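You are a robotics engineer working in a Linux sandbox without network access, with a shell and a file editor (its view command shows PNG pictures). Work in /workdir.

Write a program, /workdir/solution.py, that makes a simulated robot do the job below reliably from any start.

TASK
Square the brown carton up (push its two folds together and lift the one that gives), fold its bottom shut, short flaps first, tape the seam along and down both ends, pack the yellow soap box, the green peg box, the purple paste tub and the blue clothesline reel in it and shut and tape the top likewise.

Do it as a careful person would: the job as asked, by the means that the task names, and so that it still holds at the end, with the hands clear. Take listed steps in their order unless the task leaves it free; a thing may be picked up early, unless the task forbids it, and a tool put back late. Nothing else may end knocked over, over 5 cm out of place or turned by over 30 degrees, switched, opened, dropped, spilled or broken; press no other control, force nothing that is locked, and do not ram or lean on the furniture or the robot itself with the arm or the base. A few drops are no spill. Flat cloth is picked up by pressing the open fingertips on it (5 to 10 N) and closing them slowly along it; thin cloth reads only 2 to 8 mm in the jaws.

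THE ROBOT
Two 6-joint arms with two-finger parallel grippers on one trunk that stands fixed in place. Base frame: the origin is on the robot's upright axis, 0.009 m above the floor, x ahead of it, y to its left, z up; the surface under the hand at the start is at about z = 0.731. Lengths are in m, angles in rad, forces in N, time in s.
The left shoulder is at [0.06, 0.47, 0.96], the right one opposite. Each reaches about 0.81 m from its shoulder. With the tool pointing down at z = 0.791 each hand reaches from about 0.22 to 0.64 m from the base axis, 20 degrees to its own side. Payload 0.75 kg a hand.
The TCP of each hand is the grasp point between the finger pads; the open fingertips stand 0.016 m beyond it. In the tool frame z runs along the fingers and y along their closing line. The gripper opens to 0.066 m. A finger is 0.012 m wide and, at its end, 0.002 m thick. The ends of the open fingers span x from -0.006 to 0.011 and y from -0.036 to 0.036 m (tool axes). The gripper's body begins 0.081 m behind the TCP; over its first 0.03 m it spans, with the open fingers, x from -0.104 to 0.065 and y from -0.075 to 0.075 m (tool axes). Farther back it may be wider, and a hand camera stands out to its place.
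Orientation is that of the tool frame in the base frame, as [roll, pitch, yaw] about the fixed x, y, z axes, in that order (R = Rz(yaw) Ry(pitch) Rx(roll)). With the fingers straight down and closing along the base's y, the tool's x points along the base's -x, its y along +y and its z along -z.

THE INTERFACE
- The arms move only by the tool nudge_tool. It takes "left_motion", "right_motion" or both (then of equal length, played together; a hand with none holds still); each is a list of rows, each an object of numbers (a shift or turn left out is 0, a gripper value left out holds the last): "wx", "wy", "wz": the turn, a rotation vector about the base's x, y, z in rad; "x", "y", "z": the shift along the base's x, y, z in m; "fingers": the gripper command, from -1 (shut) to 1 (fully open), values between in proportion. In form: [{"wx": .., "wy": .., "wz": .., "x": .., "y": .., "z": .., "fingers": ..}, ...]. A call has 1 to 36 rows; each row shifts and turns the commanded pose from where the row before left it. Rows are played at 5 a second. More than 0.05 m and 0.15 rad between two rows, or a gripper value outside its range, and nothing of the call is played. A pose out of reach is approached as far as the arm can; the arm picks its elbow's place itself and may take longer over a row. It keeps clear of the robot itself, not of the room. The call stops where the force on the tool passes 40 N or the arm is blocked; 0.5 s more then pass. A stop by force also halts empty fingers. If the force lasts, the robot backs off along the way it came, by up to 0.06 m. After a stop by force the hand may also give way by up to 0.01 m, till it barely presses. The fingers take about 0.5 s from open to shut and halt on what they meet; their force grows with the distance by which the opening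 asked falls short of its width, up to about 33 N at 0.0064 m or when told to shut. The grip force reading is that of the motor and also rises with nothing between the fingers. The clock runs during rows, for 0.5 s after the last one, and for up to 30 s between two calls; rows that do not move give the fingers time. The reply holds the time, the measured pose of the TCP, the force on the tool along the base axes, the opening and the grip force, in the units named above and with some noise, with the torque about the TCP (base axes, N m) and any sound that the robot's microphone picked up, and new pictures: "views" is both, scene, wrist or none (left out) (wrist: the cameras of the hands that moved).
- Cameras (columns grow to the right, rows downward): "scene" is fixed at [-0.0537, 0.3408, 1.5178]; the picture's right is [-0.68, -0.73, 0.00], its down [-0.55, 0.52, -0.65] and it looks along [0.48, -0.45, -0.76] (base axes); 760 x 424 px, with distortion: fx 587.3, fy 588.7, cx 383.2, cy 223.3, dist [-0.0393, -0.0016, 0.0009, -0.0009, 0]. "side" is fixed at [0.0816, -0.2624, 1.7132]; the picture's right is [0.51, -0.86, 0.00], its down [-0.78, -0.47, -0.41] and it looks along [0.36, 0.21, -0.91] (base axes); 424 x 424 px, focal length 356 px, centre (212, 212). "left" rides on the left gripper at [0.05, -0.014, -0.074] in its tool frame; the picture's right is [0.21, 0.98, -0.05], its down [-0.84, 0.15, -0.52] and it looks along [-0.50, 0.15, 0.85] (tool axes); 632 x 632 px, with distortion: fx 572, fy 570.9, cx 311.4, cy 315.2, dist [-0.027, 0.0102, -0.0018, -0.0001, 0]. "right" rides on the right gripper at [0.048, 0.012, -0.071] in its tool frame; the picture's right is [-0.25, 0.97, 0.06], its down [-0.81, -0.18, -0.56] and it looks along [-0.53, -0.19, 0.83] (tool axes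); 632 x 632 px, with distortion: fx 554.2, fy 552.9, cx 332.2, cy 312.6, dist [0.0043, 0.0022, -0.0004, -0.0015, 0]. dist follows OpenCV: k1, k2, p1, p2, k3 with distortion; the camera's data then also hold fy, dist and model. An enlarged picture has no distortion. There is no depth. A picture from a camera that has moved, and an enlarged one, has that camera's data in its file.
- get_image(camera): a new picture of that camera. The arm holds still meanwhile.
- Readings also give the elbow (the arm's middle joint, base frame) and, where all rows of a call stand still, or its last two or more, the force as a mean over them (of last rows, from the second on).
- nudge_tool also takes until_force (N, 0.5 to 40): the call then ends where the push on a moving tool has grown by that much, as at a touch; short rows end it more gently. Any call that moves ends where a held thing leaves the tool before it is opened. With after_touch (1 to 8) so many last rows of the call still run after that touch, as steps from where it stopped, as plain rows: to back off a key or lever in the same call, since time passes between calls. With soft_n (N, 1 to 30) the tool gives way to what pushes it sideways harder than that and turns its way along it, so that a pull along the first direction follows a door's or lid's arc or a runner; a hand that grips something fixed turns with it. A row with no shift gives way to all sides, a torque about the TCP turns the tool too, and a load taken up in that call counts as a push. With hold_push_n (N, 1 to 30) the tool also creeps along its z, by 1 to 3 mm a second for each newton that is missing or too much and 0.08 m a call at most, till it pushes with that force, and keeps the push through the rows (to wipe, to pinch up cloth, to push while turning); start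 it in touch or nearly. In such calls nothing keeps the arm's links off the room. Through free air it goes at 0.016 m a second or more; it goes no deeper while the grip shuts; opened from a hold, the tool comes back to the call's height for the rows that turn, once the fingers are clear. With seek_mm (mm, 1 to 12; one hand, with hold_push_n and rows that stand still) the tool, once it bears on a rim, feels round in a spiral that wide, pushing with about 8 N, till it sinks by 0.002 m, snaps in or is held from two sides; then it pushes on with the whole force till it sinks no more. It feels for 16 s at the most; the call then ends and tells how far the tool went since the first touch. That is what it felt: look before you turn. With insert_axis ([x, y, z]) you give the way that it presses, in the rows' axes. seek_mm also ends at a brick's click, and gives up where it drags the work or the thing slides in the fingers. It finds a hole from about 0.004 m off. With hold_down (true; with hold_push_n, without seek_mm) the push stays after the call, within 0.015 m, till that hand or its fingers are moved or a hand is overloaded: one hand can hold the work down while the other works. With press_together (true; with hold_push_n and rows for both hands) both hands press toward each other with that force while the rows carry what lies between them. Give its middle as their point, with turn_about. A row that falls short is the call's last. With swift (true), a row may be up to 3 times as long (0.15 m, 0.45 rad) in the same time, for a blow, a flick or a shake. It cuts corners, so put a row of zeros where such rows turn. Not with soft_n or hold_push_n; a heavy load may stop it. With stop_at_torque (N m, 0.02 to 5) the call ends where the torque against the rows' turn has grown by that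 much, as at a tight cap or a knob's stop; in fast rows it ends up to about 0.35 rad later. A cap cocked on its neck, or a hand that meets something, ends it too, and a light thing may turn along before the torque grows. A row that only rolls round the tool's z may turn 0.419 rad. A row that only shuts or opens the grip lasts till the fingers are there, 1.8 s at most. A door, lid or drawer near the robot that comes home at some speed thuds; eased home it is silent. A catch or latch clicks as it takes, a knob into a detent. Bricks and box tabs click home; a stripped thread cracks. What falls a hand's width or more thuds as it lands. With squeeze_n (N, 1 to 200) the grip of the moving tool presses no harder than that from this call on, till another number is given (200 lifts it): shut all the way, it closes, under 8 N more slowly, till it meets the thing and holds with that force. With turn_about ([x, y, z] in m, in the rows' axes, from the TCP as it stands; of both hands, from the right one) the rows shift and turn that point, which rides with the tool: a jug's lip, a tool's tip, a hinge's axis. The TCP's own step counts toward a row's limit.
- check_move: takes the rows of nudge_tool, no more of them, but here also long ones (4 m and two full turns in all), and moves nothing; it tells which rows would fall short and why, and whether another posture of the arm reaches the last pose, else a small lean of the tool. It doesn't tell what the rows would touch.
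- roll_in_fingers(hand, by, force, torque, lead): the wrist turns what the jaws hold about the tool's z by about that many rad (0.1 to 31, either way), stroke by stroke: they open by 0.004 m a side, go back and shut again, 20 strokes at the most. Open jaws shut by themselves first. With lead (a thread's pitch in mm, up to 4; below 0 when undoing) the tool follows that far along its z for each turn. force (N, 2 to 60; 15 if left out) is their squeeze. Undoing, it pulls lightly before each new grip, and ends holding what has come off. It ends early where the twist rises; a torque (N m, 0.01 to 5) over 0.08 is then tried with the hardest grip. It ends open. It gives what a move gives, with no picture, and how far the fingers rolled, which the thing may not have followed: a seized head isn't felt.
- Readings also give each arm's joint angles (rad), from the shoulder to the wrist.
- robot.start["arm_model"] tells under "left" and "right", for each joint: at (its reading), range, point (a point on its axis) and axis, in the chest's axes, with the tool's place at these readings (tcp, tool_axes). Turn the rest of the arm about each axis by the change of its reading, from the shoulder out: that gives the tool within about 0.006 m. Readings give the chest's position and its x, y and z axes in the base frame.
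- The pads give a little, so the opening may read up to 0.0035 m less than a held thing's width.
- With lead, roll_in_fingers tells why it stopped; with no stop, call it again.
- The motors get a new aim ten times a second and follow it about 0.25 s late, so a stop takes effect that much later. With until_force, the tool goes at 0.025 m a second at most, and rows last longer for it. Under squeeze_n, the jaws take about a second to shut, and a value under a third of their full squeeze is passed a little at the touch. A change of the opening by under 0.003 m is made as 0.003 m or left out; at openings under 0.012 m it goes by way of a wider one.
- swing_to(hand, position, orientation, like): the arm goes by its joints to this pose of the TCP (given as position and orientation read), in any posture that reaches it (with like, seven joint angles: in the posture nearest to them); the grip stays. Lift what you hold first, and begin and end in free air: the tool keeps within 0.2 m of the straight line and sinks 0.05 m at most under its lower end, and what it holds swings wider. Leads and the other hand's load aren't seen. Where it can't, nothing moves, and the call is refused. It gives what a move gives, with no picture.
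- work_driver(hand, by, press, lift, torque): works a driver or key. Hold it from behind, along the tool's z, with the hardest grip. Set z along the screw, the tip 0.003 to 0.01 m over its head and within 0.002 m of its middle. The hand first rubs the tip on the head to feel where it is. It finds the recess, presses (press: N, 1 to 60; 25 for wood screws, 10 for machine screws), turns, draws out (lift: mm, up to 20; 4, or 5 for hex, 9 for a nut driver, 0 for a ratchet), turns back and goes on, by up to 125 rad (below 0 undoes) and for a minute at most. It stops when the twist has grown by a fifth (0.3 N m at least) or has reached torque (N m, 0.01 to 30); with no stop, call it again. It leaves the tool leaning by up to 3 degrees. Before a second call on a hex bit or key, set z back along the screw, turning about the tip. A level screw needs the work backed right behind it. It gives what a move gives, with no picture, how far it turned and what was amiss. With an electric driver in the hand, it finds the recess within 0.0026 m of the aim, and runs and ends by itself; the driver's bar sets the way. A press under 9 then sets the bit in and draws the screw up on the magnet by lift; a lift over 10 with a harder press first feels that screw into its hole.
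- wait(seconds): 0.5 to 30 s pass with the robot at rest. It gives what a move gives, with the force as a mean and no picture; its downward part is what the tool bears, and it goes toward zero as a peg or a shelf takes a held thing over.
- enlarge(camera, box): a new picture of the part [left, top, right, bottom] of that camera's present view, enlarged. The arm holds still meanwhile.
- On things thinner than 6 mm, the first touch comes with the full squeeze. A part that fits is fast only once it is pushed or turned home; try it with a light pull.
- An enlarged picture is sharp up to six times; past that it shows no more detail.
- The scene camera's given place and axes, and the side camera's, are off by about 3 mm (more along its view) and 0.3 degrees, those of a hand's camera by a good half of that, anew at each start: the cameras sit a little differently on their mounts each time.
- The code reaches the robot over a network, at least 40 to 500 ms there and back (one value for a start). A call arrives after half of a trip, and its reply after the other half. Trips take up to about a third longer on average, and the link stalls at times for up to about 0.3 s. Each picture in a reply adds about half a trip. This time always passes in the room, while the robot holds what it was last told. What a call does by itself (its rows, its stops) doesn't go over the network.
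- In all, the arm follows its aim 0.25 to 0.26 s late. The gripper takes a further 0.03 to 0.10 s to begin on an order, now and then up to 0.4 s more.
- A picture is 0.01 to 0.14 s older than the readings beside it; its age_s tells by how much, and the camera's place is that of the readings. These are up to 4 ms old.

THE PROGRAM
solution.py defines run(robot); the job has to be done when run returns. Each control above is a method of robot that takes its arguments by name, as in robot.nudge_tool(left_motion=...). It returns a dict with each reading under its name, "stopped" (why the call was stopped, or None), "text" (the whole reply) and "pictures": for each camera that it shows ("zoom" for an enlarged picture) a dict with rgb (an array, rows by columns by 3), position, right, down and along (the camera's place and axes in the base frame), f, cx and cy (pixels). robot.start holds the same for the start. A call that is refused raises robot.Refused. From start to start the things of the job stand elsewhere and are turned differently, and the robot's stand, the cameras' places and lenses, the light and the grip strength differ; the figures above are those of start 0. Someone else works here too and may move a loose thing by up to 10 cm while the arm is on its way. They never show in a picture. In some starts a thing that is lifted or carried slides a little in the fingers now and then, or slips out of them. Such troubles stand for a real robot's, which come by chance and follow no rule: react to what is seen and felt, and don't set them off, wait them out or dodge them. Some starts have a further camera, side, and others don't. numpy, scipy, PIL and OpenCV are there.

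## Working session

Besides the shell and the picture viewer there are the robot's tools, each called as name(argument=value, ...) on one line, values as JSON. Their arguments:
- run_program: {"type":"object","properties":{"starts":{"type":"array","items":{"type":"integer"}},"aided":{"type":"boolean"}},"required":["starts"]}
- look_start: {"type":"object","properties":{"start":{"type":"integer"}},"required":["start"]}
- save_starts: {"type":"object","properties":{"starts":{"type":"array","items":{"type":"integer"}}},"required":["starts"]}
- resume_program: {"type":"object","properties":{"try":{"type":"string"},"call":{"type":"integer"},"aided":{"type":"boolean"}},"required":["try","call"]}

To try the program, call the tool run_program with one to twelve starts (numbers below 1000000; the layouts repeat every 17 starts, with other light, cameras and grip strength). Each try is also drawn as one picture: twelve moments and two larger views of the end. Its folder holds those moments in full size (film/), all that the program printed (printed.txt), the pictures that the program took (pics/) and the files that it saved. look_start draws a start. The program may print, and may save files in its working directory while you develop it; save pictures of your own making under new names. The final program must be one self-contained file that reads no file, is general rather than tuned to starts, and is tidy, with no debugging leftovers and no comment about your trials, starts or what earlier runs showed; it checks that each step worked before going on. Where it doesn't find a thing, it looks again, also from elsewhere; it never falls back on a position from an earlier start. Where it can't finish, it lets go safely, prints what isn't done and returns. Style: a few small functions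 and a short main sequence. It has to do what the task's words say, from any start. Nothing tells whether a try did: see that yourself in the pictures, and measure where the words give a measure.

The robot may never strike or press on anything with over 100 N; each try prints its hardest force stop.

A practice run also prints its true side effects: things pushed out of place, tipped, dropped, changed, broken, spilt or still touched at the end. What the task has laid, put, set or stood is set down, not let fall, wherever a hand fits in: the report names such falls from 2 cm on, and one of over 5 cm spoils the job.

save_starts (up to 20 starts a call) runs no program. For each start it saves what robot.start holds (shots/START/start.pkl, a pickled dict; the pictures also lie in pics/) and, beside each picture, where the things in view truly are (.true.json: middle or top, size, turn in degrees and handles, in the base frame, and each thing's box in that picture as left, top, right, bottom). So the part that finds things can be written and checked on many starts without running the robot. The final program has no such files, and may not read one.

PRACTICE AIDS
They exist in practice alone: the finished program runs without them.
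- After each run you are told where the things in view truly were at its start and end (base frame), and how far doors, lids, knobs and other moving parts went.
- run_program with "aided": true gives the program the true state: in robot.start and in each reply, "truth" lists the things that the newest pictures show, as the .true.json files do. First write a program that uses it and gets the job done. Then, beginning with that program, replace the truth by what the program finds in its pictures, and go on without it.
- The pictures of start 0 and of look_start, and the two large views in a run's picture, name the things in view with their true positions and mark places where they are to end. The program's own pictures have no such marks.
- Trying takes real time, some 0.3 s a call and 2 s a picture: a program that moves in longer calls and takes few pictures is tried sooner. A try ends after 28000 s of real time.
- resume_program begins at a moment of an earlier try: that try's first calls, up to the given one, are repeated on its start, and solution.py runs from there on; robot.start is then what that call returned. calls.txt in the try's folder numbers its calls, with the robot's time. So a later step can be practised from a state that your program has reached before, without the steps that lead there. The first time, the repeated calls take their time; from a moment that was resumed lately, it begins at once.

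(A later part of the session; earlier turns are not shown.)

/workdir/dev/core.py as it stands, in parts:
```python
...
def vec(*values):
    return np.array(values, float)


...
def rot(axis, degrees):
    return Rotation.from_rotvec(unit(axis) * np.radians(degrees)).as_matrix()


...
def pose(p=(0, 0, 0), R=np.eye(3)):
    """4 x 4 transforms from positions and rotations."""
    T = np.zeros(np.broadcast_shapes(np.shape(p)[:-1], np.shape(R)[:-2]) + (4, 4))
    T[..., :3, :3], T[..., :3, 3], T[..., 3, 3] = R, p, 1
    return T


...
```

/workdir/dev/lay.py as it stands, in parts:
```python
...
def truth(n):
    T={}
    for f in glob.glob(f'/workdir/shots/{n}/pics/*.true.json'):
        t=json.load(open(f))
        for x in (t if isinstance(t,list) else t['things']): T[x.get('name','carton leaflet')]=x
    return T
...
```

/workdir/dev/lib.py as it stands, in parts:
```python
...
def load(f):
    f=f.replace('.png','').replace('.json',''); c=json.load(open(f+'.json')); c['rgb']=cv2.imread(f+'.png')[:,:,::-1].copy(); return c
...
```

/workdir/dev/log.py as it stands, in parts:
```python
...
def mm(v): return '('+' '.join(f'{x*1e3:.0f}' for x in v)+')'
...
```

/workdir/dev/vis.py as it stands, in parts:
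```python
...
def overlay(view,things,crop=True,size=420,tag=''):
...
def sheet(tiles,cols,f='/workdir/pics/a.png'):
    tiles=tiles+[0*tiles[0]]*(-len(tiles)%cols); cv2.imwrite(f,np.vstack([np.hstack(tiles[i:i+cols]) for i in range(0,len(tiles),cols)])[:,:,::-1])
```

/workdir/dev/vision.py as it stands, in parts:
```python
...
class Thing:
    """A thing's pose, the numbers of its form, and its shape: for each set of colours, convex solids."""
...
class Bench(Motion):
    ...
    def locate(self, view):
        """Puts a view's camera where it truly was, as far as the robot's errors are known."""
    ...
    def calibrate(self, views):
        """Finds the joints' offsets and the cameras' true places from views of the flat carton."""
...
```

```bash
cd /workdir && cat solution.py dev/log.py dev/vis.py dev/dry.py dev/d dev/t3.py dev/lay.py; echo ------; cat runs/023*/solution.py; echo -----; cat runs/027*/solution.py; echo ----; cat runs/031*/solution.py
```

```text
import sys; sys.path.insert(0,'/workdir/dev')
from log import *
def run(robot):
    b=Log(robot); V=[b.first[c] for c in b.fixed]
    carton=Thing('carton',carton_shape,pose((.35,-.2,.747),rot(Y,-90)),(-88,0,0,0,0,0))
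    q=b.discover(carton,V,.25,range(-48,49,8),.015); C=carton.T@pose((-.007,0,-.0505),rot(Y,90)); b.table=C[2,3]
    board=Thing('board',board_shape,C@pose((.05,.33,0)),rivals=[carton]); q1=b.discover(board,V,.15,range(-30,31,10)); carton.rivals=[board]
    q2=b.discover(Thing('leaflet',leaflet_shape,C@pose((.22,0,0)),rivals=[carton,board]),V,.12,range(-24,25,6))
    views=[]; b.watch('right',carton)
    for h in HANDS:
        for turn,roll,down in ((35,90,55),(0,160,45),(-35,-90,55),(0,-30,65),(0,0,45)): b.watch(h,carton,turn,roll,down); views.append(b.view(h))
    views+=[b.view(c,carton) for c in b.fixed]
    full=[b.view(c) for c in b.fixed]; zb=[b.view(c,board) for c in b.fixed]
    gun=Thing('gun',gun_shape,C@pose((-.03,-.32,.029))); b.watch('right',gun,down=65); b.watch('left',board,down=65,distance=.3); w=[b.view(h) for h in HANDS]
    r=b.robot; b.robot=None; pickle.dump((b,views,full,zb,w),open('cal.pkl','wb')); b.robot=r
    q=b.calibrate(views); print(round(q,2),b.err('carton'),*[np.degrees(a.offset).round(1) for a in b.arms.values()])
"""debug wrapper round Bench"""
import pickle,os,glob,copy
from vis import *
np.set_printoptions(precision=3,suppress=True,linewidth=220)
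NAMES={'soap box':'yellow soap box','peg box':'green peg box','paste tub':'purple paste tub','clothesline reel':'blue clothesline reel','gun':'red tape gun','board':'goods board','leaflet':'carton leaflet'}
def yaw(T): return np.degrees(np.arctan2(-T[0,1],T[1,1]))
def mm(v): return '('+' '.join(f'{x*1e3:.0f}' for x in v)+')'
class Log(Bench):
    def __init__(s,robot):
        s.n=0; s.T={}; s.tiles=[]; s.upd(robot.start); Bench.__init__(s,robot)
    def upd(s,r):
        for t in r.get('truth') or []: s.T[t.get('name','carton leaflet')]=dict(t,n=s.n)
    def call(s,name,**k):
        r=Bench.call(s,name,**k); s.n+=1; s.upd(r)
        known=('stops so far','t:','left_','right_','chest','left joints allow','right joints allow')
        ex=[l for l in r['text'].split('\n') if l and not l.startswith(known)] if name not in('get_image','enlarge') else []
        if ex: print(f'[{s.n}]',' / '.join(e.split('; the commanded')[0][:150] for e in ex).replace('heard: ',''),end=' ' if len(ex)==1 and 'heard' in ex[0] else '\n')
        return r
    def err(s,name):
        th=s.things[name]; t=s.T.get(NAMES.get(name,'brown carton'))
        if not t: return '?'
        if name=='carton': p=place(th.T,rot(Z,th.form[0])@vec(-.085,0,-.0505)-.002*X); return mm(p-t['centre'])+f" {(yaw(th.T)-t['yaw'])%180-90:.1f}"
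        if name=='gun': return mm(th.T[:3,3]-t['handles'][0])+f" {yaw(th.T)-t['yaw']:.1f}"
        c=np.vstack(sum(th.shape(*th.form).values(),[])); p=place(th.T,(c.min(0)+c.max(0))/2)
        return mm(p-t['centre'])+f" {(yaw(th.T)-t['yaw']+45)%90-45:.0f} "+(mm(np.ptp(c,axis=0)-t['size']) if len(th.form) else '')
from vision import *
def overlay(view,things,crop=True,size=420,tag=''):
    im=view.rgb.copy(); pts=[]
    for t in things:
        for (v,colours,ev) in t.clues([view]):
            l=Outline(view,t.layers()[colours],5); l.match(ev,.003)
            pts+=[(u,(0,255,255) if f else (255,0,0) if w else (255,255,0)) for u,f,w in zip(l.uv,l.found,l.wrong)]
    H,W=im.shape[:2]; c,w=vec(W,H)/2,max(W,H)
    if crop and len(pts)>3: U=np.array([p[0] for p in pts]); c=(U.min(0)+U.max(0))/2; w=min(w,np.ptp(U,axis=0).max()*1.25+10)
    s=size/w; im=cv2.warpAffine(im,np.float32([[s,0,size/2-s*c[0]],[0,s,size/2-s*c[1]]]),(size,size))
    for u,col in pts: cv2.circle(im,tuple(np.int32(((u-c)*s+size/2)*8)),6,col,-1,cv2.LINE_AA,3)
    cv2.putText(im,tag,(2,14),0,.5,(255,255,255)); return im
def sheet(tiles,cols,f='/workdir/pics/a.png'):
    tiles=tiles+[0*tiles[0]]*(-len(tiles)%cols); cv2.imwrite(f,np.vstack([np.hstack(tiles[i:i+cols]) for i in range(0,len(tiles),cols)])[:,:,::-1])
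"""dry.py START | dry.py START RUN CALL : kinematic dry run of solution.py"""
import sys,pickle,json,glob,runpy,os; sys.path.insert(0,'/workdir/dev')
from core import *
class Fake:
    class Refused(Exception): pass
    def __init__(s,n,st=None):
        s.start=pickle.load(open(f'/workdir/shots/{n}/start.pkl','rb')); T={}
        for f in glob.glob(f'/workdir/shots/{n}/pics/*.true.json'):
            t=json.load(open(f))
            for x in (t if isinstance(t,list) else t['things']): T[x['name']]=x
        s.start['truth']=list(T.values()); s.a={h:Arm(h) for h in HANDS}
        for h,a in s.a.items(): q=np.delete(s.start[h+'_joint angles'],2)*a.signs; a.q=q-a.droop(q); a.sent=a.tool()
        if st:
            d=pickle.load(open(glob.glob(f'/workdir/runs/{st[0]}*/st/{st[1]}.pkl')[0],'rb')); s.start.update(d['reply']); s.start['truth']=list(d['T'].values())
            for h,a in s.a.items(): a.q=d['arms'][h]['q']-d['arms'][h]['offset']; a.sent=d['arms'][h]['sent']
        s.r=dict(s.start,text='',stopped=None)
    def out(s):
        for h,a in s.a.items():
            q=a.q+a.droop(a.q); T=a.tool(q); s.r[h+'_position']=T[:3,3]; s.r[h+'_orientation']=Rotation.from_matrix(T[:3,:3]).as_euler('xyz'); s.r[h+'_joint angles']=np.insert(q*a.signs,2,0)
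        return dict(s.r)
    def nudge_tool(s,**k):
        for h,a in s.a.items():
            rows=k.get(h+'_motion',[]); assert len(rows)<=36
            for r in rows:
                d=vec(*[r.get(c,0) for c in 'xyz']); w=vec(*[r.get('w'+c,0) for c in 'xyz']); assert np.linalg.norm(d)<=.05 and np.linalg.norm(w)<=.15,(d,w)
                a.sent=pose(a.sent[:3,3]+d,Rotation.from_rotvec(w).as_matrix()@a.sent[:3,:3]); p=a.trace(a.sent[None],a.q)
                if p is not None: a.q=p[0]
                if 'fingers' in r: s.r[h+'_grip_width']=round((r['fingers']+1)*.033,4)
        s.r['t']+=.5+.2*max(len(k.get(h+'_motion',[])) for h in HANDS)
        return s.out()
    def swing_to(s,hand,position,orientation,like=None):
        a=s.a[hand]; a.sent=pose(position,Rotation.from_euler('xyz',orientation).as_matrix()); a.q=a.trace(a.sent[None],np.delete(like,2)*a.signs)[0]; return s.out()
    def get_image(s,camera): return s.out()
    def wait(s,seconds): return s.out()
    def enlarge(s,camera,box): r=s.out(); r['pictures']=dict(zoom=r['pictures'][camera]); return r
os.makedirs('/tmp/dry',exist_ok=True); os.chdir('/tmp/dry')
runpy.run_path('/workdir/solution.py')['run'](Fake(int(sys.argv[1]),sys.argv[2:] or None))
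#!/bin/bash
python3 /workdir/dev/dry.py "$@" 2>&1 | grep -i 'goto\|error\|fail\|nan\|solution.py\|^ *\[\|DRY' | cut -c1-200
from log import *
tiles=[]
for n in (5,4,30,7):
    b,views,full,zb,w=pickle.load(open(f'/workdir/runs/073_start{n}/cal.pkl','rb')); b.calibrate(views)
    for v in full+zb+w: b.locate(v)
    c=b.things['carton']; C=c.T@pose((-.007,0,-.0505),rot(Y,90)); b.table=C[2,3]; print(n,'table',round(b.table-b.T['brown carton']['foot_top_z'][0],4))
    for k in('board','leaflet'):
        t=b.things[k]; e0=b.err(k); t.T[2,3]=b.table; q=t.fit(full+views,ON_TABLE); print('  ',k,e0,'->',b.err(k),round(q,2))
    B=b.things['board'].T
    for k,(shape,size) in GOODS.items():
        t=Thing(k,shape,B@pose(.013*Z),size); q=b.discover(t,zb[:1]+w[:1],.2,range(0,180,15),.008); q=t.fit(zb[:1]+w[:1],ON_TABLE+(.005,.003,.002),.01); print('  ',k,b.err(k),round(q,2))
    g=Thing('gun',gun_shape,C@pose((-.03,-.32,.029))); q=b.discover(g,full[:1]+w[1:],.2,range(-90,91,8)); print('   gun',b.err('gun'),round(q,2))
    tiles+=[overlay(w[1],[g],size=460),overlay(w[0],[b.things[k] for k in GOODS],size=460)]
sheet(tiles[::2]+tiles[1::2],4)
import glob,json,pickle
from core import *
def truth(n):
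    T={}
    for f in glob.glob(f'/workdir/shots/{n}/pics/*.true.json'):
        t=json.load(open(f))
        for x in (t if isinstance(t,list) else t['things']): T[x.get('name','carton leaflet')]=x
    return T
if __name__=='__main__':
  for n in range(17):
    T=truth(n); c=T.get('brown carton'); g=T.get('red tape gun'); b=T.get('goods board'); l=T.get('carton leaflet')
    d=lambda p,s:np.hypot(p[0]-.06,p[1]-.47*s)
    f=lambda t:(f"({t['centre'][0]:.2f},{t['centre'][1]:.2f},{t['yaw']:.0f})" if t else '-')
    print(n,'C',f(c),'G',f(g),'B',f(b),'L',f(l),' '.join(f"{k.split()[1][:3]}{d(T[k]['centre'],1):.2f}/{d(T[k]['centre'],-1):.2f}" for k in('yellow soap box','green peg box','purple paste tub','blue clothesline reel') if k in T))
------
import sys; sys.path.insert(0,'/workdir/dev')
from dbg import *
def run(robot):
    m=Dev(robot,('022',6)); c=m.T['brown carton']; C=m.mem['C']=pose((.429,-.085,.742),rot(Z,-2)); R=C[:3,:3]
    P=lambda x,y,z,R: C@tip_at((x,y,z),R)
    def look(tag=''):
        m.pic('side'); t=m.T['brown carton']; a=180-m.T['brown carton back wall']['now']; print('  ',m.n,tag,'a',round(a,1),'tilt',t['tilt'],(place(np.linalg.inv(C),t['centre'])*1e3).round(),m.tips(C)); return a
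    RL=aim(-90,70,-90); RR=lambda l:aim(90,l,90)
    m.move(dict(left=[P(0,.128,.03,RL),P(0,.128,.001,RL)],right=[P(0,-.3,.03,RR(74)),P(0,-.3,.001,RR(74))]),.04); look('down')
    m.move(dict(right=[P(0,-.3,.012,RR(74)),P(0,-.285,.012,RR(74))]),.05); look('at')
    m.press(dict(left=R@vec(0,-8,-2),right=R@vec(0,8,0))); look('8N')
    m.move(dict(right=[P(0,-.284,.04,RR(70)),P(0,-.284,.04,RR(48))]),.05); look('lean')
    for F in (14,20,26):
        m.press(dict(left=R@vec(0,-F,-2),right=R@vec(0,F,0)))
        if look(F)>6: break
    else: return
    arc=lambda a,dy=0,l=48: P(0,-.115+dy-.172*np.cos(np.radians(a)),.006+.172*np.sin(np.radians(a)),RR(l))
    m.move(dict(right=[arc(a) for a in range(15,41,5)]),.05); look(40)
    m.move(dict(right=[arc(a,-(a-40)*.0025,55) for a in range(45,81,5)],left=[P(0,.128-(a-40)*.0025,.003,aim(-90,70-(a-40)*.5,-90)) for a in range(45,81,5)]),.06,push=dict(left=R@vec(0,-10,0),right=R@vec(0,10,-3))); look(80)
    m.call('wait',seconds=30); look('30s')
    m.move(dict(right=[arc(90,-.1,70)]),.05,push=dict(right=R@vec(0,7,-14)),views='both'); look(90)
-----
import sys; sys.path.insert(0,'/workdir/dev')
from dbg import *
def run(robot):
    m=Dev(robot,('025',26)); C=m.mem['C']; R=C[:3,:3]
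    P=lambda x,y,z,R: C@tip_at((x,y,z),R)
    RR=lambda l:aim(90,l,90)
    arc=lambda a,r=.17,l=70: P(0,-.24-r*np.cos(np.radians(a)),.008+r*np.sin(np.radians(a)),RR(l))
    m.move(dict(right=[arc(a) for a in np.linspace(105,129,6)]),.06,push=dict(right=R@vec(0,0,-8))); m.box(tag='over')
    m.call('wait',seconds=30); m.call('wait',seconds=30); m.box(tag='over')
    m.move(dict(right=[arc(a) for a in range(125,94,-5)]),.06,push=dict(right=R@vec(0,0,-5)))
    m.move(dict(right=[arc(90,.2)]),.02,push=dict(right=0*Z)); B,a=m.box(tag='free')
    bx=[block(B,(-.137,-.16,-.09),(.137,.16,.09))]
    zc=.02; yc=-zc/np.tan(np.radians(a))
    def G(h,out,tilt): s=m.arms[h].side; return tip_at((0,yc+s*(.124+out),zc),aim(-90*s,tilt,0))
    B1=pose(B[:3,3]+.1*Z,B[:3,:3]); roll=[B1@pose(R=rot(Y,r)) for r in (0,30,60,90)]; tl=(28,14,0,-14)
    B2=roll[-1].copy(); B2[2,3]=C[2,3]+.137
    for h in HANDS: m.goto(h,[pose(.08*Z)@B@G(h,.03,28),B@G(h,.03,28),B@G(h,0,28)]+[T@G(h,0,t) for T,t in zip(roll,tl)]+[B2@G(h,0,tl[-1])],bx,.045)
    m.move({h:[B@G(h,.03,28)] for h in HANDS}); m.move({h:[B@G(h,.002,28)] for h in HANDS},.05); m.box(tag='at')
    m.press({h:-m.arms[h].side*7*B[:3,1] for h in HANDS}); m.box(tag='squeezed')
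    m.move({h:[B1@G(h,.002,28)] for h in HANDS}); m.box(tag='lifted')
    m.move({h:[T@G(h,.002,t) for T,t in zip(roll,tl)] for h in HANDS},.08); m.box(tag='rolled')
    m.move({h:[B2@G(h,.002,tl[-1])] for h in HANDS},.04); m.box(tag='down')
    m.press({h:0*Z for h in HANDS}); m.move({h:[B2@G(h,.03,tl[-1])] for h in HANDS},.05,views='scene'); m.box(tag='free')
----
import sys; sys.path.insert(0,'/workdir/dev')
from dbg import *
def run(robot):
    m=Dev(robot,('027',34)); C=m.mem['C']; B,a=m.box(); zt=C[2,3]
    bx=[block(B,(-.137,-.13,-.09),(.137,.13,.09))]
    def G(phi,back=0,roll=90): return pose((-.0505,0,.087),rot(Y,phi))@pose((-.068,0,0),aim(25,0,roll))@pose(-back*Z)
    def Bt(th,up): return pose((B[0,3],B[1,3]+.06*th/90,zt+up+.1355*np.sin(np.radians(th))+.089*abs(np.cos(np.radians(th)))),B[:3,:3]@rot(Y,th))
    cands=[(0,[B@pose(-.012*Z)@G(20,.06,r),B@pose(-.012*Z)@G(20,0,r),Bt(20,.01)@G(0,0,r),Bt(45,.02)@G(3,0,r),Bt(70,.03)@G(6,0,r),Bt(90,.025)@G(8,0,r),Bt(90,0)@G(0,0,r),Bt(90,0)@G(0,.06,r)]) for r in (-90,)]
    st=m.goto('right',cands,bx,.05)
    m.move(dict(right=st[1:2]),.06); m.box(tag='at'); m.pic('right')
    m.grip(dict(right=0)); m.box(tag='shut'); m.show()
    for i in range(2,7):
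        m.move(dict(right=st[i:i+1]),.06); m.box(tag=i)
    m.grip(dict(right=.04)); m.move(dict(right=st[7:]),.06,views='scene'); m.box(tag='free')
```

```bash
cd /workdir && cat runs/022*/solution.py; echo ----; cat runs/025*/solution.py; echo ---; cat runs/025*/printed.txt | cut -c1-220; echo; cat runs/023*/printed.txt | cut -c1-220; echo; cat runs/027*/printed.txt | cut -c1-200 | head -5; cat runs/031*/printed.txt | cut -c1-200; echo ----; cat dev/dbg.py
```

```text
import sys; sys.path.insert(0,'/workdir/dev')
from dbg import *
def run(robot):
    m=Dev(robot); m.offsets([1.1,-.5,.4,-2,.2,-.5],[-.1,-.3,-.1,1.3,-1.1,-.3]); m.sync()
    c=m.T['brown carton']; zt=c['foot_top_z'][0]; az=c['yaw']+90; C=m.mem['C']=pose((*c['centre'][:2],zt),rot(Z,az))
    m.T['carton leaflet']={'centre': [0.736, -0.197, 0.875], 'size': [0.42, 0.193, 0.265], 'yaw': -89.0,'n':-1}
    P=lambda x,y,z,R: C@tip_at((x,y,z),R)
    RL=aim(-90,68,-90); RL2=aim(-90,54,-90); RR=aim(90,66,90)
    m.goto('left',[P(0,.135,.08,RL),P(0,.135,.004,RL),P(0,.018,.004,RL2)],opening=0); m.goto('right',[P(0,-.305,.08,RR),P(0,-.305,.004,RR),P(0,0,.15,RR)],opening=0)
    for ll,lr,zr in ((72,72,.006),(64,72,.006),(64,62,.011)):
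        print('TEST',ll,lr,zr); RL=aim(-90,ll,-90); RR=aim(90,lr,90)
        m.move(dict(left=[P(0,.128,.03,RL),P(0,.128,.002,RL)],right=[P(0,-.3,.03,aim(90,74,90)),P(0,-.3,zr,aim(90,74,90))]),.05)
        for sq,lift in ((.015,.0),(.03,.005),(.045,.012),(.06,.02),(.075,.03)):
            ok=m.move(dict(right=[P(0,-.29+sq,zr+lift,RR)]),.05); m.pic('side')
            t=m.T['brown carton']; a=m.T['brown carton left wall']['now']; I=np.linalg.inv(C)
            print('  ',m.n,sq,'a',a,'tilt',t['tilt'],t['centre'],m.tips(C))
            if a>10: return
            if not ok: break
        m.move(dict(right=[P(0,-.3,.01,aim(90,74,90))]),.05); m.pic('side'); C[:2,3]=m.T['brown carton']['centre'][:2]
----
import sys; sys.path.insert(0,'/workdir/dev')
from dbg import *
def run(robot):
    m=Dev(robot,('023',24)); C=m.mem['C']; R=C[:3,:3]
    P=lambda x,y,z,R: C@tip_at((x,y,z),R)
    def look(tag=''):
        m.pic('side'); t=m.T['brown carton']; a=180-m.T['brown carton back wall']['now']; print('  ',m.n,tag,'a',round(a,1),'tilt',t['tilt'],(place(np.linalg.inv(C),t['centre'])*1e3).round(),m.tips(C)); return a
    RR=lambda l:aim(90,l,90)
    arc=lambda a,r=.17,l=70: P(0,-.24-r*np.cos(np.radians(a)),.008+r*np.sin(np.radians(a)),RR(l))
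    m.move(dict(left=[P(0,.04,.06,aim(-90,45,-90)),P(0,.1,.15,aim(-90,45,-90)),P(0,.2,.25,aim(-90,50,-90))],right=[arc(100)]),push=dict(left=0*Z,right=R@vec(0,2,-14))); look('leftgone')
    for top in (125,150,170):
        m.move(dict(right=[arc(a) for a in range(105,top+1,5)]),.06,push=dict(right=R@vec(0,0,-8))); look(top)
        m.move(dict(right=[arc(a) for a in range(top,94,-5)]),.06,push=dict(right=R@vec(0,0,-5))); look('back')
        m.move(dict(right=[arc(90,.2)]),.02,push=dict(right=0*Z)); a=look('free')
        m.call('wait',seconds=20); a=look('20s')
        if a>85: break
        m.move(dict(right=[arc(a,.2),arc(a,.171)]),.06); m.press(dict(right=R@vec(0,10*np.cos(np.radians(a)),-10*np.sin(np.radians(a)))))
        m.move(dict(right=[arc(x) for x in np.linspace(a,100,6)]),.06,push=dict(right=R@vec(0,2,-14))); look(100)
---
   26 leftgone a 102.3 tilt 0 [  -4. -114.    2.] l[ -0 202 248] F[ 2 -1 -2] r[  -5 -197  172] F[-0  3 14]
   28 125 a 128.6 tilt 0 [  -3. -129.    2.] l[ -1 202 247] F[ 2 -1 -2] r[  -4 -141  141] F[-3 -1  5]
   30 back a 99.5 tilt 0 [  -3. -133.    2.] l[ -1 202 247] F[ 3  0 -2] r[  -4 -223  174] F[3 3 4]
   32 free a 65.2 tilt 0 [  -3. -133.    2.] l[ -1 202 247] F[ 2 -1 -2] r[   0 -240  207] F[-0  0 -4]
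   34 20s a 65.1 tilt 0 [  -3. -133.    2.] l[ -1 202 247] F[ 1 -1 -2] r[   0 -240  208] F[ 0  1 -4]
   38 100 a 57.2 tilt 0 [  -4. -107.    2.] l[ -1 202 247] F[ 2 -1 -2] r[ -11 -212  156] F[-5 -3 -1]
   40 150 a 24.7 tilt 0 [-3. -9.  2.] l[ -1 202 247] F[ 2 -2 -2] r[ -4 -99  82] F[-4 -3  2]
   42 back a 28.7 tilt 0 [-3. -9.  2.] l[ -1 202 247] F[ 2 -2 -3] r[  -3 -226  170] F[ 5  2 -2]
   44 free a 28.7 tilt 0 [-3. -9.  2.] l[ -1 202 247] F[ 3 -1 -1] r[   1 -240  208] F[-0  1 -3]
   46 20s a 28.7 tilt 0 [-3. -9.  2.] l[ -1 202 247] F[ 3 -1 -3] r[   1 -240  209] F[-0  0 -4]
   50 100 a 28.7 tilt 0 [-3. -9.  2.] l[ -1 202 247] F[ 1 -2 -1] r[ -10 -212  156] F[-5 -2 -1]
   52 170 a 5.6 tilt 0 [-1.  8.  2.] l[ -1 202 247] F[ 1 -1 -2] r[ -4 -78  28] F[-2 -4  2]
   54 back a 13.6 tilt 0 [-2.  8.  2.] l[ -1 202 247] F[ 1 -0 -2] r[  -3 -226  170] F[ 5  2 -2]
   56 free a 13.6 tilt 0 [-2.  8.  2.] l[ -1 202 247] F[ 2 -2 -2] r[   1 -239  208] F[ 0  1 -4]
   58 20s a 13.6 tilt 0 [-2.  8.  2.] l[ -1 202 247] F[ 2 -2 -2] r[   0 -239  208] F[-0  0 -3]
   62 100 a 13.6 tilt 0 [-2.  8.  2.] l[ -1 202 247] F[ 2 -1 -2] r[  -9 -212  156] F[-4 -2 -2]

   8 down a 2.0 tilt 0 [-0.  0.  2.] l[  2 126   7] F[-4  4  3] r[  -1 -300    3] F[-2 -3  9]
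   10 at a 2.0 tilt 0 [1. 3. 2.] l[  1 126   6] F[-4  4  2] r[  -4 -285    9] F[ 0 -1 -1]
   12 8N a 2.0 tilt 0 [1. 3. 2.] l[  2 125   6] F[-6 13  4] r[  -3 -285   10] F[-2 -9 -3]
   14 lean a 2.0 tilt 4 [-0.  3. 10.] l[  2 125   6] F[-4 12  4] r[  -5 -283   38] F[-4 -8  2]
   16 14 a 11.2 tilt 0 [1. 1. 2.] l[  2 123   6] F[ 0 15  1] r[  -5 -282   39] F[ -3 -15   3]
   18 40 a 44.5 tilt 0 [ 2. -1.  3.] l[  3 122   6] F[ 1 12  0] r[  -1 -240  124] F[ -2 -11   6]
   20 80 a 93.3 tilt 3 [  -8. -113.    9.] l[-12  11  17] F[-6 10  2] r[  -6 -231  176] F[-0 -3 -1]
   22 30s a 93.7 tilt 3 [  -8. -114.    9.] l[-12   9  18] F[-5  8  2] r[  -6 -231  176] F[-1 -3  0]
   24 90 a 100.5 tilt 4 [   0. -115.   10.] l[ 2 19 18] F[-4 14  1] r[  -4 -214  174] F[-6 -8 13]

   28 over a 133.6 [ 0.424 -0.159  0.808] x [ 1.   -0.03  0.  ] y [ 0.03  1.   -0.  ] B: f0 b0 l-0 r-0 T: f0 b0 r-0 res 2 l[  2 276 182] F[ 2 -2 -2] r[ -2 -60  65] F[-4 -3  2]
   31 over a 134.0 [ 0.424 -0.159  0.807] x [ 1.   -0.03  0.  ] y [0.03 1.   0.  ] B: f0 b0 l-0 r0 T: f0 b0 r0 res 2 l[  2 277 182] F[ 2 -0 -2] r[ -2 -59  65] F[-2 -2  3]
   34 free a 91.7 [ 0.422 -0.216  0.831] x [ 1.   -0.03  0.  ] y [0.03 1.   0.  ] B: f0 b0 l-0 r0 T: f0 b0 r0 res 2 l[  3 333 158] F[ 2 -1 -2] r[   3 -108  117] F[-1  1 -4]
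   goto left cand [0] cost 0.1 [-0.74  0.67  1.33 -1.3   0.77  1.7 ] [-0.8   0.93  1.42 -2.42  0.92  1.08]
   goto right cand [0] cost 0.12 [-0.25  0.27  2.03  1.07  1.4  -2.31] [-0.24  0.65  2.15  1.61  1.56 -1.24]
   35  a 91.7 [ 0.422 -0.216  0.831] x [ 1.   -0.03  0.  ] y [0.03 1.   0.  ] | l[  3 333 158] F[ 2 -1 -2] r[   3 -108  118] F[-1 -0 -4]
   goto right cand [0] cost 0.62 [ 1.43 -0.19  2.79 -1.91  1.01  1.18] [ 0.42  0.47  0.99  0.39  1.48 -1.11]
   40 at a 91.7 [ 0.422 -0.216  0.831] x [ 1.   -0.03  0.  ] y [0.03 1.   0.  ] | l[  4 333 158] F[ 2 -0 -2] r[-101    8   94] F[-2 -2  1]
   43 shut a 92.1 [ 0.426 -0.214  0.831] x [ 1.   -0.04 -0.  ] y [ 0.04  1.   -0.  ] B: f0 b-12 l-0 T: f1 b0 l-0 r-0 | l[ -4 331 158] F[ 1 -1 -2] r[-103    8   99] F[-1 -1  4]
[43] t=155  l p [0.436 0.127 1.002] e [-0.  2. -3.] r [ 0.2  0.4 -0.2] F [ 0.9 -1.4 -1.8] w 0.0
[43] t=155  r p [ 0.309 -0.209  0.934] e [2. 4. 5.] r [ 0.3 -1.2  0.3] F [-1.2 -0.8  3.5] w 0.0042
   45 2 a 90.2 [ 0.421 -0.203  0.879] x [ 0.93 -0.05 -0.35] y [0.05 1.   0.  ] | l[ -3 320 110] F[ 2 -1 -3] r[-68   6 121] F[-1  1 -4]
   47 3 a 89.4 [ 0.417 -0.187  0.917] x [ 0.67 -0.05 -0.75] y [ 0.05  1.   -0.01] | l[  3 305  72] F[ 3 -1 -2] r[ -5   8 141] F[-4 -3 -4]
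   49 4 a 89.3 [ 0.416 -0.171  0.929] x [ 0.28 -0.03 -0.96] y [ 0.04  1.   -0.02] | l[  8 289  60] F[ 2 -1 -2] r[ 57   8 130] F[-6 -4 -5]
   51 5 a 89.3 [ 0.416 -0.158  0.904] x [-0.07 -0.02 -1.  ] y [ 0.04  1.   -0.02] B: f0 b-3 l-0 r0 T: b0 l-0 r-0 | l[  9 276  85] F[ 2 -2 -2] r[100   8 103] F[-10  -4  -4]
   53 6 a 89.0 [ 0.422 -0.157  0.88 ] x [ 0. -0. -1.] y [ 0.04  1.   -0.  ] | l[  2 275 110] F[ 2 -2 -3] r[ 89   6 111] F[6 1 5]
   56 free a 88.9 [ 0.423 -0.158  0.879] x [ 0.  0. -1.] y [0.04 1.   0.  ] | l[  1 275 110] F[ 2 -1 -2] r[ 85 -16 155] F[-1  1 -3]
----
import pickle, os, json, time
from core import *
np.set_printoptions(precision=4,suppress=True,linewidth=220)
from lib import proj, rays, onz, imsave, load
class Dev(Motion):
    """Motion with logging, truth and resume state"""
    def __init__(s,robot,state=None):
        s.dry=type(robot).__name__=='Fake'; s.n=0; s.T={}; s.mem={}; s.verbose=True
        Motion.__init__(s,robot)
        if state:
            import glob
            run,n=state; f=glob.glob(f'/workdir/runs/{run}*/st/{n}.pkl')[0]
            d=pickle.load(open(f,'rb')); s.n=d['n']; s.T=d['T']; s.mem=d['mem']
            for h in HANDS: s.arms[h].__dict__.update(d['arms'][h]); s.arms[h].sure=False
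        else:
            for k in('scene','side'):
                c=robot.start['pictures'].get(k)
                if c: s.mem[k]={a:v for a,v in c.items() if a!='rgb'}; s.mem[k]['shape']=c['rgb'].shape[:2]
        s.upd(robot.start)
    def upd(s,r):
        for t in r.get('truth') or []: s.T[t.get('name','carton leaflet')]=dict(t,n=s.n)
    def save(s):
        os.makedirs('st',exist_ok=True)
        pickle.dump(dict(n=s.n,T=s.T,mem=s.mem,arms={h:a.__dict__ for h,a in s.arms.items()},reply={k:v for k,v in s.reply.items() if k!='pictures'}),open(f'st/{s.n}.pkl','wb'))
    def call(s,name,**k):
        r=Motion.call(s,name,**k); s.n+=1; s.upd(r); s.save()
        known=('stops so far','t:','left_','right_','chest','left joints allow','right joints allow')
        ex=[l for l in r['text'].split('\n') if l and not l.startswith(known)] if name not in('get_image','enlarge') else []
        if ex: print(f'[{s.n}]',' / '.join(e.split('; the commanded')[0][:150] for e in ex).replace('heard: ',''),end=' ' if len(ex)==1 and 'heard' in ex[0] else '\n')
        return r
    def show(s,tag='',hands=HANDS):
        for h in hands:
            M=s.measured(h); T=s.tool(h)
            print(f'[{s.n}] t={s.reply["t"]:.0f} {tag} {h[0]} p',M[:3,3].round(3),'e',np.round((M[:3,3]-T[:3,3])*1e3),'r',np.round(np.degrees(rotvec(M[:3,:3]@T[:3,:3].T)),1),'F',s.force(h),'w',s.width(h))
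    def pic(s,cam): return s.call('get_image',camera=cam)['pictures'][cam]
    def zoomat(s,cam,p,w=220):
        c=s.mem[cam]; H,W=c['shape']; h=w*H/W; u=proj(c,p)[0]; x=np.clip(u[0]-w/2,0,W-w); y=np.clip(u[1]-h/2,0,H-h)
        return s.call('enlarge',camera=cam,box=[int(v) for v in (x,y,x+w,y+h)])['pictures']['zoom']
    def carton(s,cam=None):
        if cam: s.pic(cam)
        o=[]
        for k,t in s.T.items():
            if t['n']!=s.n: continue
            if 'now' in t: o.append(f"{k[13:].replace(' flap','').replace(' bottom','B').replace(' top','T').replace(' wall','W')}={t['now']:.0f}")
            elif k in('brown carton',): o.append(f" c:{t.get('centre',t.get('top'))} y{t['yaw']} t{t.get('tilt')}")
        print('    ',s.n,' '.join(sorted(o)))
    def sync(s):
        for h,a in s.arms.items():
            T=a.tool(a.q-a.offset-a.droop(a.q))
            s.call('swing_to',hand=h,position=list(map(float,T[:3,3])),orientation=list(map(float,Rotation.from_matrix(T[:3,:3]).as_euler('xyz'))),like=list(map(float,np.insert(a.q*a.signs,2,0))))
            a.sent=T
    def room(s):
        """obstacles from truth"""
        zt=s.mem.setdefault('zt',s.T['brown carton']['foot_top_z'][0])
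        B=[block(np.eye(4),(0,-1.2,zt-.2),(1.5,1.2,zt)),block(np.eye(4),(-.3,-.62,.5),(.178,.62,.835))]
        for k in('yellow soap box','green peg box','purple paste tub','blue clothesline reel','goods board'):
            if k in s.T: t=s.T[k]; B.append((pose(t['centre'],rot(Z,t['yaw'])),vec(*t['size'])/2))
        if 'carton leaflet' not in s.T:
            c=s.T['brown carton']; s.T['carton leaflet']=dict(centre=vec(*c['centre'])+rot(Z,c['yaw']+90)@vec(.3,-.12,0),yaw=c['yaw'],size=[.42,.193,.265],n=-1)
        t=s.T['carton leaflet']; L=pose((*t['centre'][:2],zt),rot(Z,(t['yaw']+180)%180-90))
        B.append(block(L@pose((-t['size'][1]/2,0,0),rot(Y,np.degrees(np.arctan2(.14,.265)))),(0,-.21,0),(.02,.21,.3)))
        return B
    def goto(s,h,cands,extra=(),opening=None,enough=.0,other=None):
        """cands: pose | stroke | list of (cost,stroke)"""
        if isinstance(cands,np.ndarray): cands=[cands]
        if isinstance(cands[0],np.ndarray): cands=[(0,cands)]
        c,st,path=s.choose(h,cands,s.room(),opening,other,enough)
        if path is None:
            for c,st in cands[:2]: print(s.arms[h].postures(np.array(st))[:,0].round(2))
            raise Failed('unreachable '+h)
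        if s.dry: print('   goto',h,'cand',[i for i,x in enumerate(cands) if x[1] is st],'cost',round(c,2),path[0].round(2),path[-1].round(2),'gap',gap(s.arms[h].balls(path,opening),s.room(),other).min().round(3))
        if opening is not None and opening!=s.arms[h].opening: s.grip({h:opening})
        s.travel(h,path[0],s.room()+list(extra)); return st
    def offsets(s,left,right):
        for h,o in (('left',left),('right',right)): s.arms[h].offset=np.radians(o); s.arms[h].q=s.joints(h)
    def resync(s,h):
        Motion.resync(s,h)
        if s.n: s.save()
    def tips(s,C):
        I=np.linalg.inv(C); return ' '.join(f"{h[0]}{(place(I@s.measured(h),(0,0,.016))*1e3).round()} P{(I[:3,:3]@s.arms[h].push).round()+0}" for h in HANDS).replace('. ',' ').replace('.]',']')
    def box(s,cam='side',tag='',quiet=False):
        """true box frame (x to top flaps, y to left wall, z to back wall; origin centre), wall angle"""
        if cam: s.pic(cam)
        nm=max(t['n'] for k,t in s.T.items() if k.startswith('brown'))
        T={k[13:]:t for k,t in s.T.items() if k.startswith('brown') and t['n']==nm}
        a=next((180-T[k]['now'] if k[0]=='b' else T[k]['now'] for k in('back wall','left wall','right wall') if k in T),s.mem.get('a',90))
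        d=.17*vec(0,-np.cos(np.radians(a)),np.sin(np.radians(a))); mid=dict(front=-d/2,back=d/2,left=.12*Y,right=-.12*Y); A=[];B=[]
        for w,c in mid.items():
            for e,sg in(('top',1),('bottom',-1)):
                k=f'{w} {e} flap'
                if k in T: A.append(c+X*sg*(.0505 if w in('front','back') else .0465)); B.append(T[k]['pivot'])
        if '' in T: A.append(-d/2-.002*Z); B.append(T['']['centre'])
        A=np.array(A);B=np.array(B); R=Rotation.align_vectors(B-B.mean(0),A-A.mean(0))[0].as_matrix(); M=pose(B.mean(0)-R@A.mean(0),R)
        yaw=np.degrees(np.arctan(-R[0,1]/R[1,1])); s.mem['a']=a; fl=lambda e:' '.join(f"{w[0]}{T[f'{w} {e} flap']['now']:.0f}" for w in mid if f'{w} {e} flap' in T)
        if not quiet and s.verbose: print('  ',s.n,tag,'a',round(a,1),(M[:3,3]*1e3).round().astype(int),f'yaw{yaw:.0f} tilt{np.degrees(np.arccos(min(1,abs(R[2,0])))):.0f}',*([] if all(abs(t['now'])<2 for k,t in T.items() if 'flap' in k) else ['B:',fl('bottom'),'T:',fl('top')]),'|',s.tips(pose(M[:3,3]+.0505*Z,rot(Z,yaw))))
        return M,a
    def stand(s,tag='',cam='side',guess=None):
        """frame of standing box: origin on table, y along length (to the left), z up"""
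        if s.dry:
            if guess is not None: s.guess=guess
            if hasattr(s,'guess'): return s.guess
        B,a=s.box(cam,tag); y=B[:3,1]*np.sign(B[1,1]); return pose((B[0,3],B[1,3],s.mem['C'][2,3]),rot(Z,np.degrees(np.arctan2(-y[0],y[1]))))
    def rim(s,tag='',guess=None,cam='side'):
        """frame at the centre of the upper opening (long hinge level)"""
        if s.dry:
            if guess is not None: s.guess=guess
            if hasattr(s,'guess'): return s.guess
        B,a=s.box(cam,tag); y=B[:3,1]*np.sign(B[1,1]); return pose(B[:3,3]+.0505*Z,rot(Z,np.degrees(np.arctan2(-y[0],y[1]))))
    def move(s,strokes,*a,**k):
        try: return Motion.move(s,strokes,*a,**k)
        except Failed:
            for h,st in strokes.items(): print('DRY',h,s.arms[h].q.round(2)); print(s.arms[h].postures(np.array(st))[:,int(s.arms[h].q[4]<0)].round(2))
            raise
```

View /workdir/pics/layouts.png

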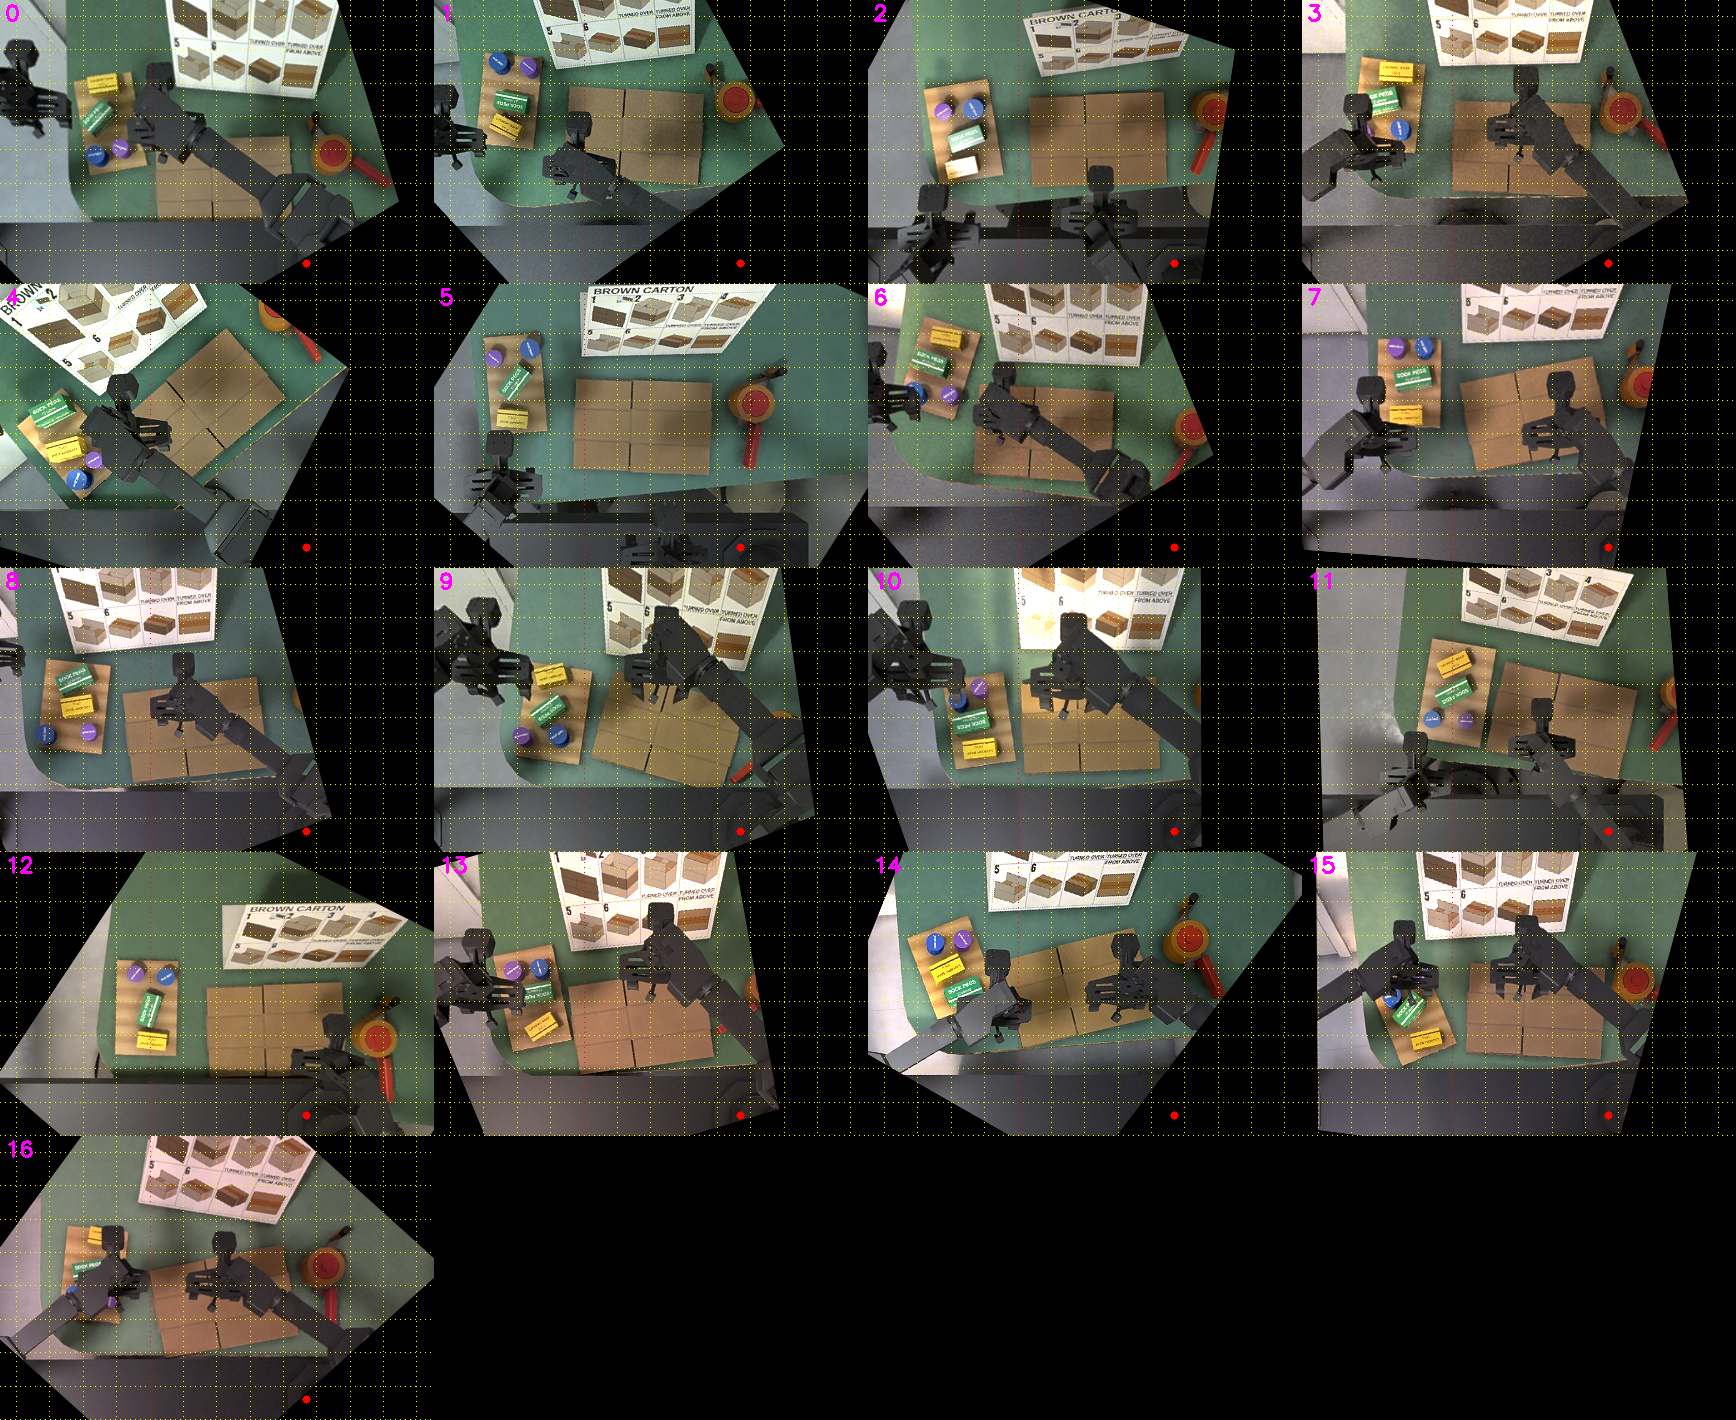

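```bash
cd /workdir/dev && cat > t4.py <<'E'
from log import *
from lay import truth
for n in range(17):
    T=truth(n); T2=truth(n+17); T2.update(T); g=T2.get('red tape gun'); b=T2['goods board']; l=T2.get('carton leaflet',{})
    print(n,g and (g['size'],mm(rot(Z,-g['yaw'])@(vec(*g['centre'])-g['handles'][0]))),b['size'],l.get('size'))
tiles=[]
for n in (5,4,30,7):
    b,views,full,zb,w=pickle.load(open(f'/workdir/runs/073_start{n}/cal.pkl','rb')); b.calibrate(views)
    for v in full+zb+w: b.locate(v)
    t=b.T['red tape gun']; G=pose(t['handles'][0],rot(Z,t['yaw'])); g=Thing('gun',gun_shape,G)
    tiles.append(overlay(w[1],[g],size=600))
sheet(tiles[:2],2)
E
python3 t4.py
```

```text
0 ([0.307, 0.125, 0.058], '(93 17 0)') [0.176, 0.288, 0.011] [0.42, 0.193, 0.265]
1 None [0.173, 0.274, 0.013] None
2 None [0.194, 0.291, 0.013] NoneTraceback (most recent call last):
  File "/workdir/dev/t4.py", line 4, in <module>
    T=truth(n); T2=truth(n+17); T2.update(T); g=T2.get('red tape gun'); b=T2['goods board']; l=T2.get('carton leaflet',{})
                                                                          ~~^^^^^^^^^^^^^^^
KeyError: 'goods board'
```

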